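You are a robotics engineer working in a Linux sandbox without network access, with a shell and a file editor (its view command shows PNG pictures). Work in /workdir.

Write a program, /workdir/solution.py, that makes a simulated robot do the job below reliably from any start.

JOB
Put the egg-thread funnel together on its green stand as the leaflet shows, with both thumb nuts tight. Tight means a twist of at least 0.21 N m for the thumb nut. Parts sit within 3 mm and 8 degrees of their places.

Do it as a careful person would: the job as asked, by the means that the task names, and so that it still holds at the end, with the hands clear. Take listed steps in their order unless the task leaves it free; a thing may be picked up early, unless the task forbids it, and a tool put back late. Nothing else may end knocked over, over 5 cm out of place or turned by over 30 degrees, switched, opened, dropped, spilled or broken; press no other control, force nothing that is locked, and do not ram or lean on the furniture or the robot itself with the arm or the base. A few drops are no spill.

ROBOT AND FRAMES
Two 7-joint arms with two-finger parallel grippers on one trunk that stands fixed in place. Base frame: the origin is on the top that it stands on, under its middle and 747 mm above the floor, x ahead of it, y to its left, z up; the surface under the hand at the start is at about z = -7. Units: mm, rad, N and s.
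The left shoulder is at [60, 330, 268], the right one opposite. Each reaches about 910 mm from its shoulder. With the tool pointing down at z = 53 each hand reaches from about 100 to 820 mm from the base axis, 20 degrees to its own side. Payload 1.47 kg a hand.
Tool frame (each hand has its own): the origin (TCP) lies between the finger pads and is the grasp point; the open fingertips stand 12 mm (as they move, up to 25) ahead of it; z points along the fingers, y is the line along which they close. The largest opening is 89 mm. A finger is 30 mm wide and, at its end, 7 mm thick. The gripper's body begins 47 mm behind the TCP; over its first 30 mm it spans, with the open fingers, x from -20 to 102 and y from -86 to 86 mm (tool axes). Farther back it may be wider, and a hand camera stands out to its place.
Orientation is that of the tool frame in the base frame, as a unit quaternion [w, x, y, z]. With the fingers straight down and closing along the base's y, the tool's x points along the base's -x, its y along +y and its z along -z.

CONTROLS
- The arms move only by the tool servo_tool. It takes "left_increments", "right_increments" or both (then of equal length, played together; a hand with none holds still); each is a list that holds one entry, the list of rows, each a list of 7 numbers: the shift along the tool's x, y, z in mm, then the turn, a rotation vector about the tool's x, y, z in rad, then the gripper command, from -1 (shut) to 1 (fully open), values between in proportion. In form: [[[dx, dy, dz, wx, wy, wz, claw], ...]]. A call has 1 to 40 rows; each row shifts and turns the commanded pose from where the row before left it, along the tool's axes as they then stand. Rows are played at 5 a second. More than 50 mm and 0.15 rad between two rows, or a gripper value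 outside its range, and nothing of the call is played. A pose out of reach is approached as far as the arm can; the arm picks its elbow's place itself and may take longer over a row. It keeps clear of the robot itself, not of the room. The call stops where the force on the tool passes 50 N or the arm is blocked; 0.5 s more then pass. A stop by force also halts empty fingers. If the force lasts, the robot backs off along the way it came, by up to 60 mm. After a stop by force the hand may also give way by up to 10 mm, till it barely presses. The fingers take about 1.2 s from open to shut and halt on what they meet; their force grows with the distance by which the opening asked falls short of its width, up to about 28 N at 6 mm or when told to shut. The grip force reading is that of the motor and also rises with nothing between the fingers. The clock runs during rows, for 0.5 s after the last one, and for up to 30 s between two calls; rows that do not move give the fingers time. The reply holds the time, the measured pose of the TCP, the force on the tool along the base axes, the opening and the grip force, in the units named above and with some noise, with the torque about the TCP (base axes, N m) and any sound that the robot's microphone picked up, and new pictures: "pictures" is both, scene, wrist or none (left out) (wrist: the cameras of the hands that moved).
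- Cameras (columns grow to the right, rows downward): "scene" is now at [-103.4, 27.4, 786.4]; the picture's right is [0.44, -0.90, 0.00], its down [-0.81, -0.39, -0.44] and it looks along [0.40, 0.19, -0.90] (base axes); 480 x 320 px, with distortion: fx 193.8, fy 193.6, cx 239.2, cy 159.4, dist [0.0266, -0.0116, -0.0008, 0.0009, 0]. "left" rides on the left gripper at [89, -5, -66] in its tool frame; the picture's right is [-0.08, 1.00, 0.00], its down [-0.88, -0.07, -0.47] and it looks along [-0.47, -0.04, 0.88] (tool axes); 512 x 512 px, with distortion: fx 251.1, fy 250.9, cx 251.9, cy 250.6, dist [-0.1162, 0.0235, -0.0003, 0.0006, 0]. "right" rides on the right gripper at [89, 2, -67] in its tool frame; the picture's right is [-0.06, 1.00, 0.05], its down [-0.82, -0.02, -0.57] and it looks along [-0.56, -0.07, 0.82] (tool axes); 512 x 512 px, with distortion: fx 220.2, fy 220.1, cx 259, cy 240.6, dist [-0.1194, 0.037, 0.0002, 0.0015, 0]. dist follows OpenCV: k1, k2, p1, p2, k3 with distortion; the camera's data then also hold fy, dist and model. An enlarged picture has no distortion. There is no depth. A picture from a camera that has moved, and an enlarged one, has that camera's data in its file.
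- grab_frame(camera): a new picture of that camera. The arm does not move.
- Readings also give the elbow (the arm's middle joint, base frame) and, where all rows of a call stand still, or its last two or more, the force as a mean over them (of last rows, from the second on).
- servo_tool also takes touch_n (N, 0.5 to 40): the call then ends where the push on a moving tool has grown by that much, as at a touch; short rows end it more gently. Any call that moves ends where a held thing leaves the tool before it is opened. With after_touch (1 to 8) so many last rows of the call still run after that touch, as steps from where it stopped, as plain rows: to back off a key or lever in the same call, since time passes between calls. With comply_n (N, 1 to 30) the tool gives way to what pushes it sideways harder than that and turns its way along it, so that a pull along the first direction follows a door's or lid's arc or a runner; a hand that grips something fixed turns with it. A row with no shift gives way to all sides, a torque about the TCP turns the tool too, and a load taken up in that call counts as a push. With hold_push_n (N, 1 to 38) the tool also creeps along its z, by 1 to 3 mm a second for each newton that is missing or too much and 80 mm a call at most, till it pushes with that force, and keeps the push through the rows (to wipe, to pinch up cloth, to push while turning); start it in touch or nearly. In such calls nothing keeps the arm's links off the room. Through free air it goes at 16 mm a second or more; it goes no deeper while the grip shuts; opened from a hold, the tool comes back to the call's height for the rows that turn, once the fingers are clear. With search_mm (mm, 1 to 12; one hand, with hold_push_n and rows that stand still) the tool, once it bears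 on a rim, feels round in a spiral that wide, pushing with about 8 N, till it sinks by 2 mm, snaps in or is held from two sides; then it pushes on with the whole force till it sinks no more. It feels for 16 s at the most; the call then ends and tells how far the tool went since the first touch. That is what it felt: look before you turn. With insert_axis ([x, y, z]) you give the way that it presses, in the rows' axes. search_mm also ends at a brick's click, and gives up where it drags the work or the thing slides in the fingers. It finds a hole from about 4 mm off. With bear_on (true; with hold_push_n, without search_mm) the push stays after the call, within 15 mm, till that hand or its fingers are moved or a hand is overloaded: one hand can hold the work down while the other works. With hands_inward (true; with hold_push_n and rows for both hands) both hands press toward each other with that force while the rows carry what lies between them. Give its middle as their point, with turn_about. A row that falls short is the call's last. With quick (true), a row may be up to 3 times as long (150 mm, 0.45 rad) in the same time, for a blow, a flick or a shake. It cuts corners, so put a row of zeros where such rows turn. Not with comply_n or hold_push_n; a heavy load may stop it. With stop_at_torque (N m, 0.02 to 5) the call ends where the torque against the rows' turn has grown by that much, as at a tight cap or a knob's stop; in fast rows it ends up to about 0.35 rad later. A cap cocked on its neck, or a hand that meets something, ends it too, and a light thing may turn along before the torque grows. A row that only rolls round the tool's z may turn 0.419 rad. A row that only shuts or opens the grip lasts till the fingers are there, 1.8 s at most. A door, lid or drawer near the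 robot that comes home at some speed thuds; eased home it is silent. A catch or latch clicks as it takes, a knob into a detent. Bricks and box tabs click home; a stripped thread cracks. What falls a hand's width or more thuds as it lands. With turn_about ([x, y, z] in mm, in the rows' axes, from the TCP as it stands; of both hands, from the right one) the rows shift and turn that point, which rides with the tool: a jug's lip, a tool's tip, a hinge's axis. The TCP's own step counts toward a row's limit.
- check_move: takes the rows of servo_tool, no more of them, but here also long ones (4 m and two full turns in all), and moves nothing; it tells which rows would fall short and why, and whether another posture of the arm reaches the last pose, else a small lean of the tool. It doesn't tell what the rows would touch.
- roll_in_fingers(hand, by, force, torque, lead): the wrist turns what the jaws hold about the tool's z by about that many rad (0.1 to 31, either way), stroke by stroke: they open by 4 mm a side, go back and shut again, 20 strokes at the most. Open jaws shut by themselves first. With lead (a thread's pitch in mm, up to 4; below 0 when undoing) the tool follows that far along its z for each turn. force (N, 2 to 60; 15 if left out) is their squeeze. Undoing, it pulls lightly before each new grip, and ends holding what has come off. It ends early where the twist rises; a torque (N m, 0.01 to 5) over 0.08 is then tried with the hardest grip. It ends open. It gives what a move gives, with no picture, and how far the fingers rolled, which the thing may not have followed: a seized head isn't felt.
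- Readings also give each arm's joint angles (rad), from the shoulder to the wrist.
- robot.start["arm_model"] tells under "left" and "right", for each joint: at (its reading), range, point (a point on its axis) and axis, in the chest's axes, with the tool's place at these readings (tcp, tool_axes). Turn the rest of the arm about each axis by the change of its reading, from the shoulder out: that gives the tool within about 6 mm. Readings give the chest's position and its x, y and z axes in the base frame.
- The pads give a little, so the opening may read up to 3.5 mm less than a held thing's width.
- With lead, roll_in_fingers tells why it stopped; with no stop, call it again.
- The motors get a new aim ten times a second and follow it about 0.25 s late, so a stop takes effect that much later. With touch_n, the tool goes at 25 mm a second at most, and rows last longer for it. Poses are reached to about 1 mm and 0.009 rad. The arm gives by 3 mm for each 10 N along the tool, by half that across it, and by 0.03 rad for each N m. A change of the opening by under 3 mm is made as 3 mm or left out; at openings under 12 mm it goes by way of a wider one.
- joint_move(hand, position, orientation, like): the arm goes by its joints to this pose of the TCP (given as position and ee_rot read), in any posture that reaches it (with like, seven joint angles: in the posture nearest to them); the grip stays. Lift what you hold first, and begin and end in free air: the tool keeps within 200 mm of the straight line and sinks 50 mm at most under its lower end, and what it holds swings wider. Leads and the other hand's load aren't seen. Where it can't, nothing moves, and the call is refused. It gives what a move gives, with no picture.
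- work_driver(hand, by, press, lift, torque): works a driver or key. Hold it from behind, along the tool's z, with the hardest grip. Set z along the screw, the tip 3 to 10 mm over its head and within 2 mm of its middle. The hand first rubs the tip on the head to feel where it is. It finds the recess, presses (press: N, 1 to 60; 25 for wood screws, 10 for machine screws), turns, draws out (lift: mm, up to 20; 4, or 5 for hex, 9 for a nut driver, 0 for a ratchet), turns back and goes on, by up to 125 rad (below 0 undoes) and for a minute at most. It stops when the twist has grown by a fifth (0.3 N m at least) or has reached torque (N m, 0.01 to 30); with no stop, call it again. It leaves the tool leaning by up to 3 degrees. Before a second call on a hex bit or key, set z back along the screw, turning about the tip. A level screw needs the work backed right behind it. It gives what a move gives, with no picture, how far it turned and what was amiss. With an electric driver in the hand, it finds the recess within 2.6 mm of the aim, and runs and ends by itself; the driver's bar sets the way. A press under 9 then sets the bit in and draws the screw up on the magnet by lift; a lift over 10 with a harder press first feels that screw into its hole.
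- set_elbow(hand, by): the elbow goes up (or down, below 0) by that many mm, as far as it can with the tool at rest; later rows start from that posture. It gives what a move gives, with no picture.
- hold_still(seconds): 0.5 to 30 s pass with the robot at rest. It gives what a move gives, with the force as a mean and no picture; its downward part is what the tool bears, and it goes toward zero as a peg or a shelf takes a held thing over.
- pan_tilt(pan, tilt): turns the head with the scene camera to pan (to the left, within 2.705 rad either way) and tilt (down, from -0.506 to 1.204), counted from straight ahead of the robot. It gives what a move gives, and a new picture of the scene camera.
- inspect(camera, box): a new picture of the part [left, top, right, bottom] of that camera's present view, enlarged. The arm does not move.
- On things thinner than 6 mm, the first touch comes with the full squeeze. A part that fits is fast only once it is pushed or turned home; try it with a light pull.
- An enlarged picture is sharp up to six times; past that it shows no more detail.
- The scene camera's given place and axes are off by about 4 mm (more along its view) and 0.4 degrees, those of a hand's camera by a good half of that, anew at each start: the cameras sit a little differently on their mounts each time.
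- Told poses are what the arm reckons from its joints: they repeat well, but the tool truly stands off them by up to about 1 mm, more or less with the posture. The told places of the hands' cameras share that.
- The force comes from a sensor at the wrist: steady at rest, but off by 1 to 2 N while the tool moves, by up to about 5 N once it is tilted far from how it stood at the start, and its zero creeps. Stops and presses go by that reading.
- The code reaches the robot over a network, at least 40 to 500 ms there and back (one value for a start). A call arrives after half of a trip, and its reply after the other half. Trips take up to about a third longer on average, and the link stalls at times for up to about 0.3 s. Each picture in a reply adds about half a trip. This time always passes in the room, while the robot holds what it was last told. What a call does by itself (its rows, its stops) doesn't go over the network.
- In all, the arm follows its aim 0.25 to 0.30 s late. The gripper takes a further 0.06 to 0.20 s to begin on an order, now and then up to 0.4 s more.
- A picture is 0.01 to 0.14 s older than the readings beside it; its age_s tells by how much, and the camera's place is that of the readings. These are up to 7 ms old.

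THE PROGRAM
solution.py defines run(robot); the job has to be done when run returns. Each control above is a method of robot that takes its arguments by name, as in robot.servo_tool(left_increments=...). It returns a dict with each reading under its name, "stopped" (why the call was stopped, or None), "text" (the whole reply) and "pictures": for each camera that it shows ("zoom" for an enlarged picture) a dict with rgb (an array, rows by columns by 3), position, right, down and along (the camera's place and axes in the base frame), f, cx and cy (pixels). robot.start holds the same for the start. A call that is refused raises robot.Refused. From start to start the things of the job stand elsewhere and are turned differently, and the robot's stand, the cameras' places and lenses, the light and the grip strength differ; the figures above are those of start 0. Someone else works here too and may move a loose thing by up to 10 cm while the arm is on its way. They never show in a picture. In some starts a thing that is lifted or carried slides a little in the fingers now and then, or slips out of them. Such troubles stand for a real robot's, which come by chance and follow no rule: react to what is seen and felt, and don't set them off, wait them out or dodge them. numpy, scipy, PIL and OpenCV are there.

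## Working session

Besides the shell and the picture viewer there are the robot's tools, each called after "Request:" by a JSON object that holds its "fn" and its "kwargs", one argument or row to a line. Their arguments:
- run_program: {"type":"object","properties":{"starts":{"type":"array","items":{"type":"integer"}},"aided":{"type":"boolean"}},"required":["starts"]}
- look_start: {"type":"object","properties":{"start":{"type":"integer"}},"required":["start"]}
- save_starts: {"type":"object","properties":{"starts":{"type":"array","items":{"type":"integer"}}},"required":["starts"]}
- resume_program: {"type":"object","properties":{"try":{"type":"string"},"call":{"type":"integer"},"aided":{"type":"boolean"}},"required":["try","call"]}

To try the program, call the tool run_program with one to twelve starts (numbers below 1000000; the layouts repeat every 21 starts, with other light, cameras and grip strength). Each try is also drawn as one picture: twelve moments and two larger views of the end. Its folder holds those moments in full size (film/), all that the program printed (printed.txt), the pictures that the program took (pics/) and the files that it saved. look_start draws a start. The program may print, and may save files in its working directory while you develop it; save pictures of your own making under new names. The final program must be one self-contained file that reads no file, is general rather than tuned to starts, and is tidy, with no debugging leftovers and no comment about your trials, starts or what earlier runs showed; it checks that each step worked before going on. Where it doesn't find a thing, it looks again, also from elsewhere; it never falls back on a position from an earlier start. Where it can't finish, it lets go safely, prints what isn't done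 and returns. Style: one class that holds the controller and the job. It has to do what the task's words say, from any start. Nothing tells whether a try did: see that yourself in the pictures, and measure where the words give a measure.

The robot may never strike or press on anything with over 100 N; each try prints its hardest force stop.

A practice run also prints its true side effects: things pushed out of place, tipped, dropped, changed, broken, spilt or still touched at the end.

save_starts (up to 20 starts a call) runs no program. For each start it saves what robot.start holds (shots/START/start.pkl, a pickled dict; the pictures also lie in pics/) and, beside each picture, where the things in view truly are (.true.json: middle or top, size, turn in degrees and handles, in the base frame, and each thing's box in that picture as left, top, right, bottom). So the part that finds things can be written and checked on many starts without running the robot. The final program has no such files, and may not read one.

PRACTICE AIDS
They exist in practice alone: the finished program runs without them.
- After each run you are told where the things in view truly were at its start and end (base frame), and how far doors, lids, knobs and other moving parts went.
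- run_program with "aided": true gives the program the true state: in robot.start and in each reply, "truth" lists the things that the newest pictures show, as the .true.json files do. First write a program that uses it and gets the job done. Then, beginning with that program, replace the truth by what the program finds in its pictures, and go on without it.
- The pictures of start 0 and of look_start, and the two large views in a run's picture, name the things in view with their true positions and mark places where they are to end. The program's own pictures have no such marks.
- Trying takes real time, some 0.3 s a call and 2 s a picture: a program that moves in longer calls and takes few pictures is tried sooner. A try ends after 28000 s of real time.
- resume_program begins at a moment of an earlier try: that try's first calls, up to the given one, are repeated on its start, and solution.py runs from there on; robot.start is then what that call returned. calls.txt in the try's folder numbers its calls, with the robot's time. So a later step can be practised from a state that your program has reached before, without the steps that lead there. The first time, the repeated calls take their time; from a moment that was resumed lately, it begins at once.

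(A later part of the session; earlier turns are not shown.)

```bash
cd /workdir && cat src/i_work.py src/z_run.py
```

```text
    # Measuring at close range

    def can_slide(self, hand, goal):
        """Whether a straight way to the goal is clear for the arm, the hand and its load."""
        arm, way = self.arms[hand], [self.joints(hand)]
        for pose in shift(*np.outer((arm.aim - goal)[:3, 3], np.linspace(0.75, 0, 4))) @ goal:
            way.append(nearest(arm.chain, pose, way[-1]))
            if way[-1] is None or np.abs(way[-1] - way[-2]).max() > 0.5:
                return False
        solids = self.solids()
        gaps = self.gaps(hand, np.array(way[1:]), self.tool_balls(hand), solids, self.body(other_hand(hand)))
        return gaps.min() > 5 and clearance(carried(goal[None], self.tool_balls(hand)), self.columns())[0] > 5

    def side_views(self, hand, aside, thing=None):
        """Views from both sides of where the hand is, of one thing if that is given."""
        centre, views = self.arms[hand].aim, []
        across = unit(centre[:3, 1] * (1, 1, 0))
        for side in (aside, -aside):
            for goal in shift(*side * across[:2], np.array([0, 40])) @ centre:
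                if self.can_slide(hand, goal):
                    self.slide(hand, goal, 25)
                    views.append(self.look(hand, thing))
                    self.slide(hand, centre, 25)
                    break
        return views or [self.look(hand, thing)]

    def lose(self, thing, trouble):
        """Notes that a thing has to be looked for."""
        self.things = [other for other in self.things if other is not thing]
        self.lost.append(thing)
        raise RuntimeError(f"the {thing.kind.name} {trouble}")

    def sight(self, hand, thing):
        """Measures where a loose thing lies, if it shows. Tells whether that is about where it was thought to be."""
        kind, centre, before = thing.kind, shift(*middle(thing)), thing.pose
        slack = LOOSE * (1, 1, 0.3, 1, 1, 1) if 0.5 < before[2, 2] < 0.999 else RESTING
        x, y, yaw = grid((0, -1, 1), (0, -1, 1), (0, -0.25, 0.25) if before[2, 2] < 0.5 else 0)
        starts = shift(x * kind.grain, y * kind.grain) @ centre @ turn(z=yaw) @ inverse(centre) @ before
        seen = best_fit(kind, starts, [self.look(hand, thing)], self.screens(thing), slack)
        if seen.shown >= 12:
            if seen.support < 0.38:
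                self.lose(thing, "isn't where it was")
            thing.pose = seen.pose
        return norm(placed(thing.pose - before, skin(kind.shape, 20))).max() < 7

    def check_hold(self, hand):
        """Makes sure that the load is still between the fingers. A soft one shows only in the grip's force."""
        arm = self.arms[hand]
        thing, grip = arm.load, arm.load.kind.grip
        thing.pose = self.tool(hand) @ arm.grip
        excess = self.opening(hand) - (grip.squeezed or grip.width)
        if not -3.5 < excess < 4 or self.readings[hand + "_finger_force"] < 1:
            arm.load = None
            self.set_opening(hand, grip.width + 8)
            self.lose(thing, "isn't in the fingers")

    def sight_load(self, hand):
        """Measures how the load sits in the fingers, where it may have slid."""
        self.check_hold(hand)
        arm, view = self.arms[hand], self.look(hand, self.arms[hand].load)
        kind, tool, view.loads = as_held(arm.load.kind, self.opening(hand)), self.tool(hand), []
        x, z, pitch = grid((0, -0.8, 0.8), (0, 0.8), (0, -0.2, 0.2))
        pivot = tool @ shift(z=fingertip(self.opening(hand)) - 5)
        starts = pivot @ shift(x * kind.grain, 0, z * kind.grain) @ turn(y=pitch) @ inverse(pivot) @ tool @ arm.grip
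        seen = best_fit(kind, starts, [view], [], HELD, tool[:3, :3])
        arm.sure = seen.support > 0.5
        if not arm.sure:
            raise RuntimeError(f"the {kind.name} doesn't show well in the fingers")
        change, arm.grip = inverse(arm.grip) @ inverse(tool) @ seen.pose, inverse(tool) @ seen.pose
        if norm(change[:3, 3]) > 3.5 or norm(turn_vector(change)) > 0.07:
            raise RuntimeError(f"the {kind.name} has slid in the fingers")

    def sight_host(self, host, views):
        """Measures where a part of the assembly is, and with it the whole. Tells whether it was there."""
        seen = make_thing(host.kind, host.pose)
        fit([seen], views, self.screens(host), STANDING, (3, 1.5, 0.8, 0.4))
        if seen.support > 0.3:
            self.move_assembly(seen.pose @ inverse(host.pose))
        return seen.support > 0.3

    def is_home(self, thing, step):
        """Whether a part is where a step puts it. It can't be too deep, so more is forgiven that way."""
        pose = inverse(self.of_kind(step.host)[0].pose @ step.seat) @ thing.pose
        error = middle(make_thing(thing.kind, pose - FLAT))
        aligned = pose[2, 2] > 0.99 and (is_round(thing.kind) or abs(pose[0, 0]) > 0.999)
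        return aligned and norm(error[:2]) < 3.3 and -7 < error[2] < 3.3

    def check_seat(self, hand, thing, step):
        """Makes sure that a part sits in its place, if need be by a second look from both sides."""
        host, results = self.of_kind(step.host)[0], []
        on_host = inverse(host.pose) @ thing.pose
        self.sight_host(host, [self.look(hand)])
        thing.pose = host.pose @ on_host
        for again in (False, True):
            views = self.side_views(hand, 40, thing) if again else [self.look(hand, thing)]
            seen = best_fit(thing.kind, shift(z=np.array([0, 4, 8])) @ thing.pose, views, self.screens(thing), SEATED)
            results += [seen] if seen.support > 0.45 else []
            if results and self.is_home(results[-1], step):
                thing.seated = True
                return
        if not results:
            self.lose(thing, "isn't on its seat")
        thing.pose = results[-1].pose
        raise RuntimeError(f"the {thing.kind.name} doesn't sit right")

    # Handling

    def go_to(self, move):
        """Makes room for an arm's work and takes the arm to where that begins."""
        self.attempt = move.hand, move.pose @ move.hold
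        self.park(other_hand(move.hand), self.park_gaps(move.hand, move.joints))
        self.travel(move.hand, move.joints[-1])

    def withdraw(self, hand):
        """Takes a hand back out of where it has reached in."""
        arm = self.arms[hand]
        way_out, arm.way_out = arm.way_out, None
        if way_out is not None:
            self.slide(hand, way_out, 15)

    def pick(self, thing, grasp):
        """Picks a thing up after a look from afar and one from close by, unless it has moved."""
        hand, arm = grasp.hand, self.arms[grasp.hand]
        self.set_opening(hand, grasp.opening)
        self.go_to(grasp)
        arm.way_out = arm.aim
        if not self.sight(hand, thing):
            return
        self.slide(hand, shift(*0.3 * grasp.way) @ thing.pose @ grasp.hold)
        self.sight(hand, thing)
        tool = thing.pose @ grasp.hold
        self.slide(hand, shift(*0.25 * grasp.way) @ tool)
        if not self.slide(hand, tool, 4, touch=4) and norm((self.tool(hand) - tool)[:3, 3]) > 2.5:
            raise RuntimeError(f"the fingers met something at the {thing.kind.name}")
        grip = inverse(self.tool(hand)) @ thing.pose
        grip[1, 3] = inverse(grasp.hold)[1, 3]
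        if thing.kind is NUT and thing.pose[2, 3] - self.table[2, 3] > 100:
            self.screw(hand, -1, 8)
        self.set_opening(hand, thing.kind.grip.squeezed)
        arm.load, arm.grip, arm.sure, arm.way_out = thing, grip, True, shift(*grasp.way) @ arm.aim
        self.check_hold(hand)
        if not self.slide(hand, shift(*0.2 * grasp.way) @ arm.aim, 6, touch=12):
            self.let_go(hand, grasp.opening)
            raise RuntimeError(f"the {thing.kind.name} doesn't come away")
        self.withdraw(hand)
        self.check_hold(hand)

    def let_go(self, hand, opening):
        arm = self.arms[hand]
        arm.load.pose, arm.load = self.tool(hand) @ arm.grip, None
        self.set_opening(hand, opening)

    def lay_down(self, hand, step=None):
        """Lays the load on the table, if possible so that a new grip serves the step."""
        arm = self.arms[hand]
        thing, hold = arm.load, inverse(arm.grip)
        move = self.laying_down(thing, hand, hold, step) or self.laying_down(thing, hand, hold)
        if not move:
            raise RuntimeError(f"no place to lay the {thing.kind.name} down")
        self.go_to(move)
        self.check_hold(hand)
        arm.way_out = shift(z=40) @ arm.aim
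        if self.slide(hand, shift(z=12) @ move.pose @ hold, touch=5):
            self.slide(hand, shift(z=-2) @ move.pose @ hold, 2, touch=2)
        self.let_go(hand, move.opening)
        self.settle(thing)
        self.withdraw(hand)

    def screw(self, hand, way, thread):
        """Turns a nut down (1) or up (-1) a length of thread, stroke by stroke. Tells why that stopped, if it did."""
        arm, options = self.arms[hand], {"torque": TIGHTENING} if way > 0 else {}
        start = arm.aim
        for turns in np.arange(1, 26) * STROKE / (2 * np.pi):
            reply = self.call("roll_in_fingers", hand=hand, by=STROKE * way, lead=THREAD_PITCH * way, **options)
            arm.aim, arm.claw = self.tool(hand), self.opening(hand) / 44.4 - 1
            if reply["stopped"]:
                return reply["stopped"]
            self.slide(hand, shift(z=-way * min(turns * THREAD_PITCH, thread)) @ start)
        return ""

    def lower(self, move, step, seat):
        """Lowers the load to its seat, and tries a little to each side where it catches on the way."""
        hand, hold, height = move.hand, inverse(self.arms[move.hand].grip), step.entry
        for x, y, yaw in FEELING:
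            tool = seat @ shift(x, y) @ turn(z=yaw) @ hold
            if self.slide(hand, shift(z=height + 6) @ tool, 5, touch=6):
                self.slide(hand, shift(z=move.way[2] or -1.5) @ tool, 2.5, touch=3)
            height = (self.tool(hand) - tool)[2, 3]
            if height < step.drop + 1:
                return
        raise RuntimeError(f"the {step.kind.name} stopped {height:.0f} mm above its seat")

    def seat(self, move, step):
        """Brings the load over its seat, measures both, lowers it and checks how it sits."""
        hand, arm = move.hand, self.arms[move.hand]
        thing, host = arm.load, self.of_kind(step.host)[0]
        on_host = inverse(host.pose) @ move.pose
        self.go_to(move)
        self.stand_in_doubt = not self.sight_host(host, self.side_views(hand, 30 if is_round(thing.kind) else 70))
        if self.stand_in_doubt:
            raise RuntimeError(f"the {host.kind.name} isn't where it was")
        self.sight_load(hand)
        seat = host.pose @ on_host
        tool = seat @ inverse(arm.grip)
        arm.way_out = shift(z=step.entry + CLEAR) @ tool
        self.lower(move, step, seat)
        fast = True
        if step.kind is NUT:
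            self.check_hold(hand)
            fast = "torque asked for" in self.screw(hand, 1, step.entry)
        self.let_go(hand, move.opening)
        thing.pose, arm.way_out = seat, shift(z=60) @ arm.aim
        self.withdraw(hand)
        if not fast:
            raise RuntimeError(f"the {thing.kind.name} didn't get tight")
        self.check_seat(hand, thing, step)

    # The job

    def recover(self):
        """Gets the hands out of where they were and finds again what has been lost."""
        for hand, arm in self.arms.items():
            if arm.load:
                self.check_hold(hand)
            self.withdraw(hand)
        if self.stand_in_doubt:
            self.find_assembly()
        while self.lost:
            thing = self.lost.pop()
            self.find_again(thing.kind, thing.pose)

    def do_step(self, step):
        """Takes a step further from whatever state it is in. Tells whether it is done."""
        self.recover()
        for hand, arm in self.arms.items():
            if arm.load:
                move = arm.sure and self.seating(arm.load, hand, inverse(arm.grip), step)
                if move and self.misgivings(move.pose @ move.hold, hand) < 3:
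                    self.seat(move, step)
                    return True
                self.lay_down(hand, step)
        if self.missing(step.host) or all(thing.seated for thing in self.of_kind(step.kind)):
            self.find_again(step.host if self.missing(step.host) else step.kind)
            return False
        loose = [thing for thing in self.of_kind(step.kind) if not thing.seated]
        for thing in loose:
            if step.kind is not NUT and self.is_home(thing, step):
                thing.seated = True
                return True
        seat = self.of_kind(step.host)[0].pose @ step.seat
        thing = min(loose, key=lambda thing: (norm((thing.pose - seat)[:3, 3]) > 40, thing.tries))
        thing.tries += 1
        self.pick(thing, self.plan_grasp(thing, step))
        return False

    def persist(self, work, *arguments, rounds):
        """Repeats a piece of work till it tells that it is done. Tells whether it was."""
        for _ in range(rounds):
            self.attempt = None
            try:
                if work(*arguments):
                    return True
            except (RuntimeError, self.robot.Refused) as trouble:
                print(f"Trying again: {trouble}.")
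                self.failures += [] if self.attempt is None else [self.attempt]
        return False

    def leave(self, hand):
        """Puts down what a hand may still hold and takes it clear of the work."""
        self.withdraw(hand)
        if self.arms[hand].load:
            self.lay_down(hand)
        self.park(hand)
        return True

    def assemble(self):
        """Does the leaflet's steps in their order, and says what is left if one of them fails."""
        steps = list(STEPS)
        if self.persist(self.take_stock, rounds=3):
            while steps and self.persist(self.do_step, steps[0], rounds=16):
                steps.pop(0)
            for hand in sorted(HANDS, key=lambda hand: self.tool(hand)[2, 3]):
                self.persist(self.leave, hand, rounds=3)
        print("Not done: " + ", ".join(step.kind.name for step in steps) if steps else "The funnel is together.")


def run(robot):
    FunnelAssembler(robot).assemble()
```

```bash
cd /workdir && cat src/a_geometry.py src/b_arm.py src/c_things.py
```

```text
"""Puts the egg-thread funnel together on its stand.

Every thing is a solid model that is found in the hand cameras' pictures by its colours and then
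fitted to their edges. The same models keep the arms clear and show which grips will do.
Lengths are in mm, angles in rad, and a pose is a 4 x 4 matrix.
"""
from collections import namedtuple
from contextlib import suppress
from itertools import islice, product
from types import SimpleNamespace

import cv2
import numpy as np
from scipy import ndimage
from scipy.spatial.transform import Rotation

HANDS = ("left", "right")
UP = np.array([0.0, 0.0, 1.0])


# Vectors and poses

def norm(v):
    return np.sqrt(dot(v, v))


def dot(a, b):
    return np.einsum("...i,...i", a, b)


def unit(v):
    return v / np.maximum(norm(v), 1e-9)[..., None]


def cross(a, b):
    return a[..., [1, 2, 0]] * b[..., [2, 0, 1]] - a[..., [2, 0, 1]] * b[..., [1, 2, 0]]


def shift(x=0.0, y=0.0, z=0.0):
    """Poses that shift by these amounts, which may be arrays."""
    offset = np.stack(np.broadcast_arrays(x, y, z), -1)
    poses = np.tile(np.eye(4), offset.shape[:-1] + (1, 1))
    poses[..., :3, 3] = offset
    return poses


def turn(x=0.0, y=0.0, z=0.0):
    """Poses that turn by this rotation vector, whose parts may be arrays."""
    vector = np.stack(np.broadcast_arrays(x, y, z), -1)
    poses = np.tile(np.eye(4), vector.shape[:-1] + (1, 1))
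    poses[..., :3, :3] = Rotation.from_rotvec(vector.reshape(-1, 3)).as_matrix().reshape(vector.shape + (3,))
    return poses


def inverse(pose):
    return np.linalg.inv(pose)


def turn_vector(pose):
    return Rotation.from_matrix(pose[..., :3, :3]).as_rotvec()


def placed(pose, points):
    return points @ np.swapaxes(pose[..., :3, :3], -1, -2) + pose[..., None, :3, 3]


def local(pose, points):
    return (points - pose[:3, 3]) @ pose[:3, :3]


def grid(*axes):
    """All combinations of these values, one flat array for each."""
    return [values.ravel() for values in np.meshgrid(*axes, indexing="ij")]


# Solids: a shape is a list of bands, upright prisms with round corners that may flare or be holes

Band = namedtuple("Band", "length width corner z0 z1 x y flare hole drawn", defaults=(0, 0, 0, False, "01s"))


def disc(diameter, z0, z1, **more):
    return Band(diameter, diameter, diameter / 2, z0, z1, **more)


def band_distance(band, points):
    z = points[..., 2]
    flare = band.flare * np.clip((z - band.z0) / (band.z1 - band.z0), 0, 1) if band.flare else 0
    dx = np.abs(points[..., 0] - band.x) - band.length / 2 + band.corner
    dy = np.abs(points[..., 1] - band.y) - band.width / 2 + band.corner
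    side = box_distance(dx, dy) - band.corner - flare
    return box_distance(side, np.maximum(band.z0 - z, z - band.z1))


def box_distance(a, b):
    return np.sqrt(np.maximum(a, 0) ** 2 + np.maximum(b, 0) ** 2) + np.minimum(np.maximum(a, b), 0)


def distance(shape, points, holes=False):
    """Signed distances of points from a shape, whose holes count as filled unless asked for."""
    gap = np.min([band_distance(band, points) for band in shape if not band.hole], axis=0)
    for band in shape:
        if holes and band.hole:
            gap = np.maximum(gap, -band_distance(band._replace(z0=band.z0 - 1, z1=band.z1 + 1), points))
    return gap


def bounds(shape):
    middle = np.array([(band.x, band.y, (band.z0 + band.z1) / 2) for band in shape])
    half = np.array([(band.length, band.width, band.z1 - band.z0) for band in shape]) / 2
    half[:, :2] += [[max(band.flare, 0)] for band in shape]
    return (middle - half).min(0), (middle + half).max(0)


def rim(band, step):
    """Points round the foot of a band, and their outward normals."""
    straight = np.array([band.length, band.width]) / 2 - band.corner
    count = max(int(np.ceil(np.pi / 2 * band.corner / step)), 0 if straight.any() else 4)
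    points, normals = [], []
    for k, side in enumerate(np.array([(1, 0), (0, 1), (-1, 0), (0, -1)])):
        along = np.array([-side[1], side[0]])
        half = abs(straight @ along)
        n = int(np.ceil(2 * half / step))
        run = ((2 * np.arange(n) + 1) / max(n, 1) - 1) * half
        angle = (k + (np.arange(count) + 0.5) / max(count, 1)) * np.pi / 2
        points += [side * straight + run[:, None] * along, np.tile((side + along) * straight, (count, 1))]
        normals += [np.tile(side, (n, 1)), np.c_[np.cos(angle), np.sin(angle)]]
    normals = np.pad(np.vstack(normals), ((0, 0), (0, 1)))
    points = np.pad(np.vstack(points), ((0, 0), (0, 1))) + [band.x, band.y, band.z0]
    return points + band.corner * normals, normals


def skin(shape, step):
    """Points on the upper and lower rims of a shape's solid bands."""
    points = []
    for band in shape:
        if not band.hole:
            foot, normals = rim(band, step)
            points += [foot, foot + band.flare * normals + (band.z1 - band.z0) * UP]
    return np.vstack(points)


def clearance(balls, solids, horizon=60.0):
    """For each set of balls (sets, balls, xyz and radius) its least distance from the (shape, pose) pairs."""
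    centres, radii = balls[..., :3].reshape(-1, 3), balls[..., 3].ravel()
    gaps = np.full(len(radii), horizon)
    low, high = centres.min(0) - radii.max() - horizon, centres.max(0) + radii.max() + horizon
    for shape, pose in solids:
        first, last = bounds(shape)
        middle = placed(pose, (first + last) / 2)[0]
        half = np.abs(pose[:3, :3]) @ (last - first) / 2
        if np.all(middle + half > low) and np.all(middle - half < high):
            reach = np.abs(centres - middle) - half
            near = np.flatnonzero(np.maximum(np.maximum(reach[:, 0], reach[:, 1]), reach[:, 2]) - radii < horizon)
            gaps[near] = np.minimum(gaps[near], distance(shape, local(pose, centres[near])) - radii[near])
    return gaps.reshape(balls.shape[:-1]).min(-1)


def ball_clearance(balls, others):
    """For each set of balls its least distance from the other balls (one set for all, or one each)."""
    a, b = balls[..., :3], others[..., :3]
    squares = dot(a, a)[..., None] + dot(b, b)[..., None, :] - 2 * a @ np.swapaxes(b, -1, -2)
    return (np.sqrt(np.maximum(squares, 0)) - balls[..., 3:] - others[..., None, :, 3]).min((-1, -2))


def carried(poses, balls):
    centres = placed(poses, balls[:, :3])
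    return np.concatenate([centres, np.broadcast_to(balls[:, 3:], centres.shape[:-1] + (1,))], -1)


# The arms

Chain = namedtuple("Chain", "shoulder first zero limits upper fore hand side bends")
JOINT_WEIGHTS = np.array([1, 1, 0.8, 0.8, 0.5, 0.6, 0.3])
LONGEST_HOP = np.array([1.3, 1.3, 1.3, 1.3, 1.3, 1.3, 1.8])
EASY_BENDS = np.array([(-0.85, 2.15), (-0.5, 2.0), (-0.1, 1.65), (-0.7, 2.55), (-0.2, 2.2)])


def other_hand(hand):
    return HANDS[hand == "left"]


def twist(before, axis, after):
    return np.arctan2(dot(cross(axis, before), after), dot(before, after))


def spin(v, axis, angle):
    return np.cos(angle)[..., None] * v + np.sin(angle)[..., None] * cross(axis, v)


def make_chain(model, chest):
    """An arm's lengths and joint zeros, and how it bends for each distance from shoulder to wrist."""
    points, axes = np.array(model["point"]) + chest, unit(np.array(model["axis"]))
    tool = np.array(model["tool_axes"])
    row = np.vstack([(1, 0, 0), axes, tool[0]])

    def link(along, across, offset):
        return np.array([axes[along], cross(axes[along], axes[across])]) @ offset

    chain = Chain(points[0], axes[0], np.array(model["at"]) - twist(row[:-2], row[1:-1], row[2:]),
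                  np.array(model["range"]), link(2, 3, points[3] - points[0]), link(4, 3, points[4] - points[3]),
                  link(6, 5, np.array(model["tcp"]) + chest - points[4]), np.sign(axes[6] @ tool[2]), None)
    joints = np.zeros((200, 7))
    joints[:, 3] = np.linspace(chain.limits[3, 1], 0.42, 200)
    a, _, wrist, _ = forward(chain, joints)
    out = unit(wrist - chain.shoulder)
    aside = cross(a[4], out)
    return chain._replace(bends=[norm(wrist - chain.shoulder)] + [dot(a[i], v) for i in (3, 5) for v in (out, aside)])


def forward(chain, joints):
    """Joint axes (1 to 7), elbows, wrists and tool poses of these postures."""
    angles = np.atleast_2d(joints) - chain.zero
    a = [np.tile(axis, (len(angles), 1)) for axis in ((1.0, 0.0, 0.0), chain.first)]
    for i in range(7):
        a.append(spin(a[i], a[i + 1], angles[:, i]))
    elbow = chain.shoulder + chain.upper[0] * a[3] + chain.upper[1] * cross(a[3], a[4])
    wrist = elbow + chain.fore[0] * a[5] + chain.fore[1] * cross(a[5], a[4])
    tool = shift(*(wrist + chain.hand[0] * a[7] + chain.hand[1] * cross(a[7], a[6])).T)
    tool[:, :3, :3] = np.stack([a[8], chain.side * cross(a[7], a[8]), chain.side * a[7]], -1)
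    return a, elbow, wrist, tool


def postures(chain, tool):
    """Postures that reach a tool pose, spread over the last joint's range and round the elbow's circle."""
    a7, a8 = chain.side * tool[:3, 2], tool[:3, 0]

    def wrists(last):
        a6 = spin(a8, a7, chain.zero[6] - last)
        reach = tool[:3, 3] - chain.hand[0] * a7 - chain.hand[1] * cross(a7, a6) - chain.shoulder
        out = unit(reach)
        aside = a6 - dot(a6, out)[:, None] * out
        bend = [np.interp(norm(reach), chain.bends[0], part, np.nan, np.nan)[:, None] for part in chain.bends[1:]]
        return a6, out, unit(aside), bend, bend[2][:, 0] * dot(out, a6), bend[3][:, 0] * norm(aside)

    last, swivel = np.linspace(*chain.limits[6], 72), np.linspace(0.05, np.pi - 0.05, 21)
    steady, swaying = wrists(last)[4:]
    misfit = steady[:, None] + swaying[:, None] * np.cos(swivel)
    i, j = np.nonzero(misfit[:-1] * misfit[1:] < 0)
    roots = last[i] + (last[1] - last[0]) * misfit[i, j] / (misfit[i, j] - misfit[i + 1, j])
    direct = np.abs(steady) < np.abs(swaying)
    last, swivel = np.r_[roots, last[direct]], np.r_[swivel[j], np.arccos(-steady[direct] / swaying[direct])]
    a6, out, aside, bend, _, _ = wrists(np.tile(last, 2))
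    aside = spin(aside, out, np.r_[swivel, -swivel])
    a3, a5 = bend[0] * out + bend[1] * aside, bend[2] * out + bend[3] * aside
    a2 = unit(cross(chain.first, a3))
    row = np.concatenate([np.stack(np.broadcast_arrays((1, 0, 0), chain.first, way * a2, a3, cross(out, aside), a5, a6,
                                                       a7, a8), 1) for way in (1, -1)])
    middle = chain.limits.mean(1)
    joints = (twist(row[:, :-2], row[:, 1:-1], row[:, 2:]) + chain.zero - middle + np.pi) % (2 * np.pi) - np.pi + middle
    return joints[np.all((joints > chain.limits[:, 0]) & (joints < chain.limits[:, 1]), 1)]


def strain(chain, joints):
    """How far postures are from the easy ones, which have the elbow up and room in every joint."""
    room = np.minimum(joints - chain.limits[:, 0], chain.limits[:, 1] - joints)
    cramped = np.maximum(0.25 - room, 0) ** 2 @ (20, 20, 20, 100, 20, 20, 20)
    return joints[:, 2] ** 2 + 0.25 * joints[:, 4] ** 2 + cramped + 3 * (joints[:, 5] < 0.1)


def apart(joints, others):
    return norm((joints - others) * JOINT_WEIGHTS)


def unlike(chain, joints, like):
    """How much postures differ from another one, by the elbow's place and the wrist's joints."""
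    moved = norm(forward(chain, joints)[1] - forward(chain, like)[1])
    return moved / 250 + norm((np.atleast_2d(joints) - like) * [0.15, 0.15, 0.15, 0, 0.5, 0.5, 0.5])


def nearest(chain, tool, like):
    """The posture for a tool pose that the arm would come to from a like one, or None."""
    joints = postures(chain, tool)
    cost = unlike(chain, joints, like)
    return joints[cost.argmin()] if np.any(cost < 1.2) else None


def easy_postures(sweep, lean, bend, tilt=0.0, roll=0.0):
    """Postures with the arm in an upright plane and the tool tilted in it from straight down."""
    return np.stack(np.broadcast_arrays(sweep, lean, 0, bend, 0, np.pi - lean - bend + tilt, roll), -1)


def arm_balls(chain, joints):
    """Balls round the column and upper arm, balls round the forearm and wrist, and the tool poses."""
    a, elbow, wrist, tool = forward(chain, joints)
    a2, upper, a4, fore, a6, ahead = (chain.side * axis for axis in a[2:8])
    shoulder, flange = chain.shoulder + 0 * elbow, tool[:, :3, 3] - 150 * ahead
    inner = [(shoulder - drop * UP, 50) for drop in range(0, 280, 35)]
    inner += [(shoulder + 45 * a2, 52), (shoulder + 85 * a2, 50), (shoulder + 85 * a2 + 60 * upper, 48),
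              (shoulder + 50 * a2 + 120 * upper, 48), (shoulder + 180 * upper, 48), (shoulder + 235 * upper, 48),
              (elbow, 50), (elbow - 70 * a4, 48), (elbow + 70 * a4, 48)]
    outer = [(wrist - 270 * fore, 70), (wrist - 200 * fore, 50), (wrist - 140 * fore, 46), (wrist - 80 * fore, 52),
             (wrist + 40 * a6, 42), (wrist - 40 * a6, 42), (wrist, 42),
             (flange - 97 * ahead, 44), (flange - 50 * ahead, 42), (flange - 5 * ahead, 40)]
    inner, outer = (np.stack([np.c_[centre, np.full(len(centre), radius)] for centre, radius in balls], 1)
                    for balls in (inner, outer))
    return inner, outer, tool


def fingertip(opening):
    """How far the fingertips stand ahead of the TCP."""
    return np.sqrt(55 ** 2 - (opening / 2 - 9) ** 2) - 29.9


def finger_balls(opening):
    """Small balls that fill both fingers, with points on their sharp edges, in the tool's frame."""
    rows = [grid(np.linspace(-11.5, 11.5, 5), 3.5, np.linspace(3.5, 38, 7), 3.5),
            grid(np.linspace(-11.5, 11.5, 5), 8.5, np.linspace(17.5, 38, 4), 3.5),
            grid(np.linspace(-15, 15, 7), (0, 7), 0, 0), grid((-15, 15), (0, 7), (5, 10, 15), 0),
            grid((-8, 8), 11, 46, 8), grid((-6, 6), 19, 54, 8), grid((-6, 6), 26, 62, 9)]
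    x, y, back, radius = np.concatenate(rows, 1)
    return np.vstack([np.c_[x, side * (opening / 2 + y), fingertip(opening) - back, radius] for side in (1, -1)])


def palm_balls(opening):
    """Balls round the gripper's knuckles and body, and last its camera, in the tool's frame."""
    knuckle = 48 + 0.3 * opening
    return np.array([(0, y, -58, 14) for y in (-knuckle, knuckle)] + [(0, y, -68, 22) for y in (-34, -12, 12, 34)]
                    + [(0, -26, -95, 32), (0, 26, -95, 32), (0, 0, -130, 44), (-36, 0, -92, 22),
                       (50, 0, -115, 20), (75, 0, -95, 18), (94, 0, -73, 20)], float)


def hand_balls(opening):
    return np.vstack([finger_balls(opening), palm_balls(opening)])


def gripping_balls(opening, width):
    """Balls round a hand that shuts from an opening to a width."""
    return np.vstack([finger_balls(opening), finger_balls(width), palm_balls(opening) + (0, 0, 0, 3)])


# The things: each has its origin in the middle of its underside and its length along x

Kind = namedtuple("Kind", "name shape colour grain rests grip", defaults=(None,))
Grip = namedtuple("Grip", "width heights depths yaws shifts pitches corners skews squeezed",
                  defaults=(2, (0, -10, 10, -25, 25), (0, 0.14, 0.3, 0.45, 0.6, -0.14, -0.3), (0,), (0,), 0))
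Step = namedtuple("Step", "kind host seat entry drop")
Move = namedtuple("Move", "hand hold pose opening way joints cost")
HOVER, CLEAR = 81, 30
FEELING = (0, 0, 0), (1.5, 0, 0), (-1.5, 0, 0), (0, 1.5, 0), (0, -1.5, 0), (0, 0, 0.013), (0, 0, -0.013)
THREAD_PITCH, STROKE, TIGHTENING = 1.25, 2.6, 0.3
STUDS, SPOUT_HOLES = (-106, 106), (-46, -23, 0, 23, 46)
PINS = (55, 31), (55, -31), (-55, 31), (-55, -31), (79, 0), (-79, 0)


def strip(thickness):
    return [Band(244, 56, 15, 0, thickness)] + [disc(9, 0, thickness, x=x, hole=True) for x in STUDS]


def post(x):
    return [disc(32, 15, 18.5, x=x), disc(20, 18.5, 94, x=x), disc(20, 94, 95, x=x, flare=-1, drawn=""),
            disc(8, 95, 116.8, x=x, drawn="s"), disc(8, 116.8, 118, x=x, flare=-1.2, drawn="1")]


def pin(x, y):
    return [disc(6, 15, 19, x=x, y=y, drawn="s"), disc(6, 19, 23, x=x, y=y, flare=-1.6, drawn="1")]


FLAT = shift()
TABLE = Kind("table", [Band(820, 1290, 0, -30, 0)], "table", 30, [FLAT])
LEAFLET = Kind("leaflet", [Band(420, 297, 0, -1, 0, drawn="1")]
               + [Band(420, 260 - depth, 0, -depth, -1, y=25 - depth / 2, drawn="") for depth in (45, 90, 135, 180)],
               "pale", 24, [shift(z=132.5) @ turn(x=1.103)])
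STAND = Kind("stand", [Band(270, 110, 5, 4.5, 8.5), Band(266, 106, 4, 0, 15, drawn="")]
             + [band for x in STUDS for band in post(x)] + [band for place in PINS for band in pin(*place)],
             "green", 12, [FLAT])
RACK = Kind("spout rack", [Band(192, 52, 2, 0, 36)], "wood", 12, [FLAT, shift(z=26) @ turn(x=np.pi / 2)])
REST = Kind("plate rest", [Band(162, 140, 0, 0, 4, drawn="1")]
            + [Band(12, 140, 0, 4, 18, x=x, drawn="1") for x in (-75, 75)], "wood", 12, [FLAT])
PAN = Kind("drip pan", [Band(150, 54, 5, 0, 26), Band(145, 49, 0, 2.5, 26, hole=True, drawn="1")],
           "pale", 9, [FLAT], Grip(54, (17,), (8, 2)))
PLATE = Kind("spout plate", strip(8) + [disc(9.4, 0, 8, x=x, hole=True) for x in SPOUT_HOLES],
             "pale", 9, [FLAT, shift(z=18)], Grip(56, (4,), (8, 2.4)))
GASKET = Kind("gasket", strip(4) + [Band(120, 40, 0, 0, 4, hole=True)],
              "red", 9, [FLAT, shift(z=18)], Grip(56, (2,), (5, 0.6), squeezed=45))
FUNNEL = Kind("funnel", strip(2) + [Band(125, 45, 3, 2, 60), Band(120, 40, 0, 0, 60, hole=True)],
              "copper", 9, [FLAT], Grip(45, (46,), (11, 0)))
SIEVE = Kind("sieve", [Band(117, 37, 3, 0, 25, drawn="0"), Band(130, 50, 5, 25, 36),
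                       Band(114, 34, 0, 2, 36, hole=True, drawn="1")], "pale", 9, [FLAT], Grip(50, (30.5,), (7, 3)))
LID = Kind("lid", [Band(112, 32, 2, 0, 7, drawn=""), Band(130, 50, 5, 7, 10), disc(20, 10, 29, drawn="s"),
                   disc(20, 29, 32, flare=-3)], "copper", 9, [FLAT],
           Grip(20, (22,), (7, 3), 12, (0,), corners=(0, -7, 7)))
NUT = Kind("thumb nut", [disc(18, 0, 7, drawn="0s"), disc(29.7, 7, 18.5), disc(29.7, 18.5, 20, flare=-2, drawn="")],
           "black", 6, [FLAT], Grip(30, (14,), (3,), 16, (0,), np.arange(-2, 5) * 0.2, (0, -7, 7)))
SPOUT = Kind("spout", [disc(3.2, 0, 21, flare=2.8, drawn="0s"), disc(8.8, 21, 30, drawn="s"), disc(15.85, 30, 41),
                       disc(10.8, 32, 41, hole=True, drawn="1")],
             "brass", 4.5, [shift(-20, 0, 1.7) @ turn(y=1.385), shift(-4, 0, 5.5) @ turn(y=0.17)],
             Grip(16, (35.5, 32), (3.7,), 8, (0,), np.arange(-19, 20) * 0.135, (0, -6, 6, -10.4, 10.4),
                  (0, 0.4, -0.4, 0.9, -0.9)))
INVENTORY = [LEAFLET, STAND, GASKET, FUNNEL, PLATE, RACK, REST, PAN, SIEVE, LID] + 2 * [NUT] + 5 * [SPOUT]

# The leaflet's steps: a part's seat on its host, how far above it the part enters, and from how high it may slide home
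STEPS = ([Step(PAN, STAND, shift(z=15), 103, 2), Step(PLATE, STAND, shift(z=95), 23, 3)]
         + [Step(SPOUT, PLATE, shift(x, 0, -22), 30, 19) for x in SPOUT_HOLES]
         + [Step(GASKET, STAND, shift(z=103), 15, 17), Step(FUNNEL, STAND, shift(z=107), 11, 3)]
         + [Step(NUT, STAND, shift(x, 0, 110), 8, 10) for x in STUDS]
         + [Step(SIEVE, FUNNEL, shift(z=35), 25, 3), Step(LID, SIEVE, shift(z=29), 7, 2.5)])

# The least and the most brightness, warmth and greenness of each colour, counted from the table's
COLOURS = {"table": ((-0.3, -0.05, -0.03), (0.3, 0.05, 0.03)), "green": ((-1.1, -0.2, 0.1), (0.0, 0.25, 0.4)),
           "pale": ((-0.7, 0.22, -0.13), (0.7, 0.52, 0.07)), "black": ((-2.5, 0.05, -0.13), (-0.85, 0.4, 0.02)),
           "wood": ((-0.9, 0.62, -0.12), (0.3, 1.3, 0.12)), "copper": ((-1.7, 0.7, -0.35), (-0.25, 2.2, 0.15)),
           "red": ((-1.0, 0.85, -1.2), (-0.2, 2.4, -0.18)), "brass": ((-1.8, 0.45, 0.0), (-0.1, 1.5, 0.3))}

MAST = [disc(107, -20, 2), disc(101, 0, 46), disc(90, 46, 64), disc(70, 64, 90), Band(203, 54, 5, 87, 107, x=-28),
        Band(80, 44, 20, 107, 900, x=-40)]
MAST_BALLS = np.array([(0, 0, 15, 58), (45, 0, 100, 38), (0, 0, 85, 42), (-60, 0, 100, 40)]
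                      + [(-25, 0, z, 28) for z in range(130, 700, 35)], float)
ARM_FOOT = [Band(166, 136, 0, -20, 0, x=-6), disc(126, 0, 12), Band(50, 56, 0, 10, 55, x=-70)]
ARM_COLUMN = [disc(122, 0, 35), disc(133, 35, 320)]
WALLS = [Band(3000, 1000, 0, -1000, 2000, y=1145), Band(1000, 3000, 0, -1000, 2000, x=930)]
GROUND = [Band(4000, 4000, 0, -1000, 0)]
TALLEST, WHOLE_TABLE = 275, (400, 635)


def make_thing(kind, pose):
    return SimpleNamespace(kind=kind, pose=pose, support=0.0, shown=0, seated=False, tries=0)


def middle(thing):
    return placed(thing.pose, np.mean(bounds(thing.kind.shape), 0))[0]


def is_round(kind):
    return kind is NUT or kind is SPOUT


def as_held(kind, opening):
    """A kind of part as it is between the fingers, which make a soft one narrower."""
    share = opening / kind.grip.width if kind.grip.squeezed else 1
    return kind._replace(shape=[band._replace(width=share * band.width, corner=share * band.corner)
                                for band in kind.shape])


def levelled(kind, pose):
    """A round thing's pose, rolled about its axis till its y is level."""
    if is_round(kind) and pose[2, 2] < 0.999:
        return pose @ turn(z=np.arctan2(-pose[2, 1], -pose[2, 0]))
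    return pose


def holds(grip):
    """Tool poses in a part's frame that grip it, and how much speaks against each."""
    x, z, yaw, pitch, corner, depth = grid(grip.shifts, grip.heights, np.linspace(0, 2 * np.pi, grip.yaws, False),
                                           grip.pitches, grip.corners, grip.depths)
    poses = shift(x, 0, z) @ turn(z=yaw) @ turn(x=np.pi) @ turn(y=pitch)
    costs = (np.abs(x) + np.abs(corner)) / 20 + np.abs(pitch) + (depth != grip.depths[0]) + 2 * (z != grip.heights[0])
    return poses @ shift(corner, 0, depth - fingertip(grip.width)), costs


def as_balls(kind):
    return np.pad(skin(kind.shape, 12), ((0, 0), (0, 1)))
```

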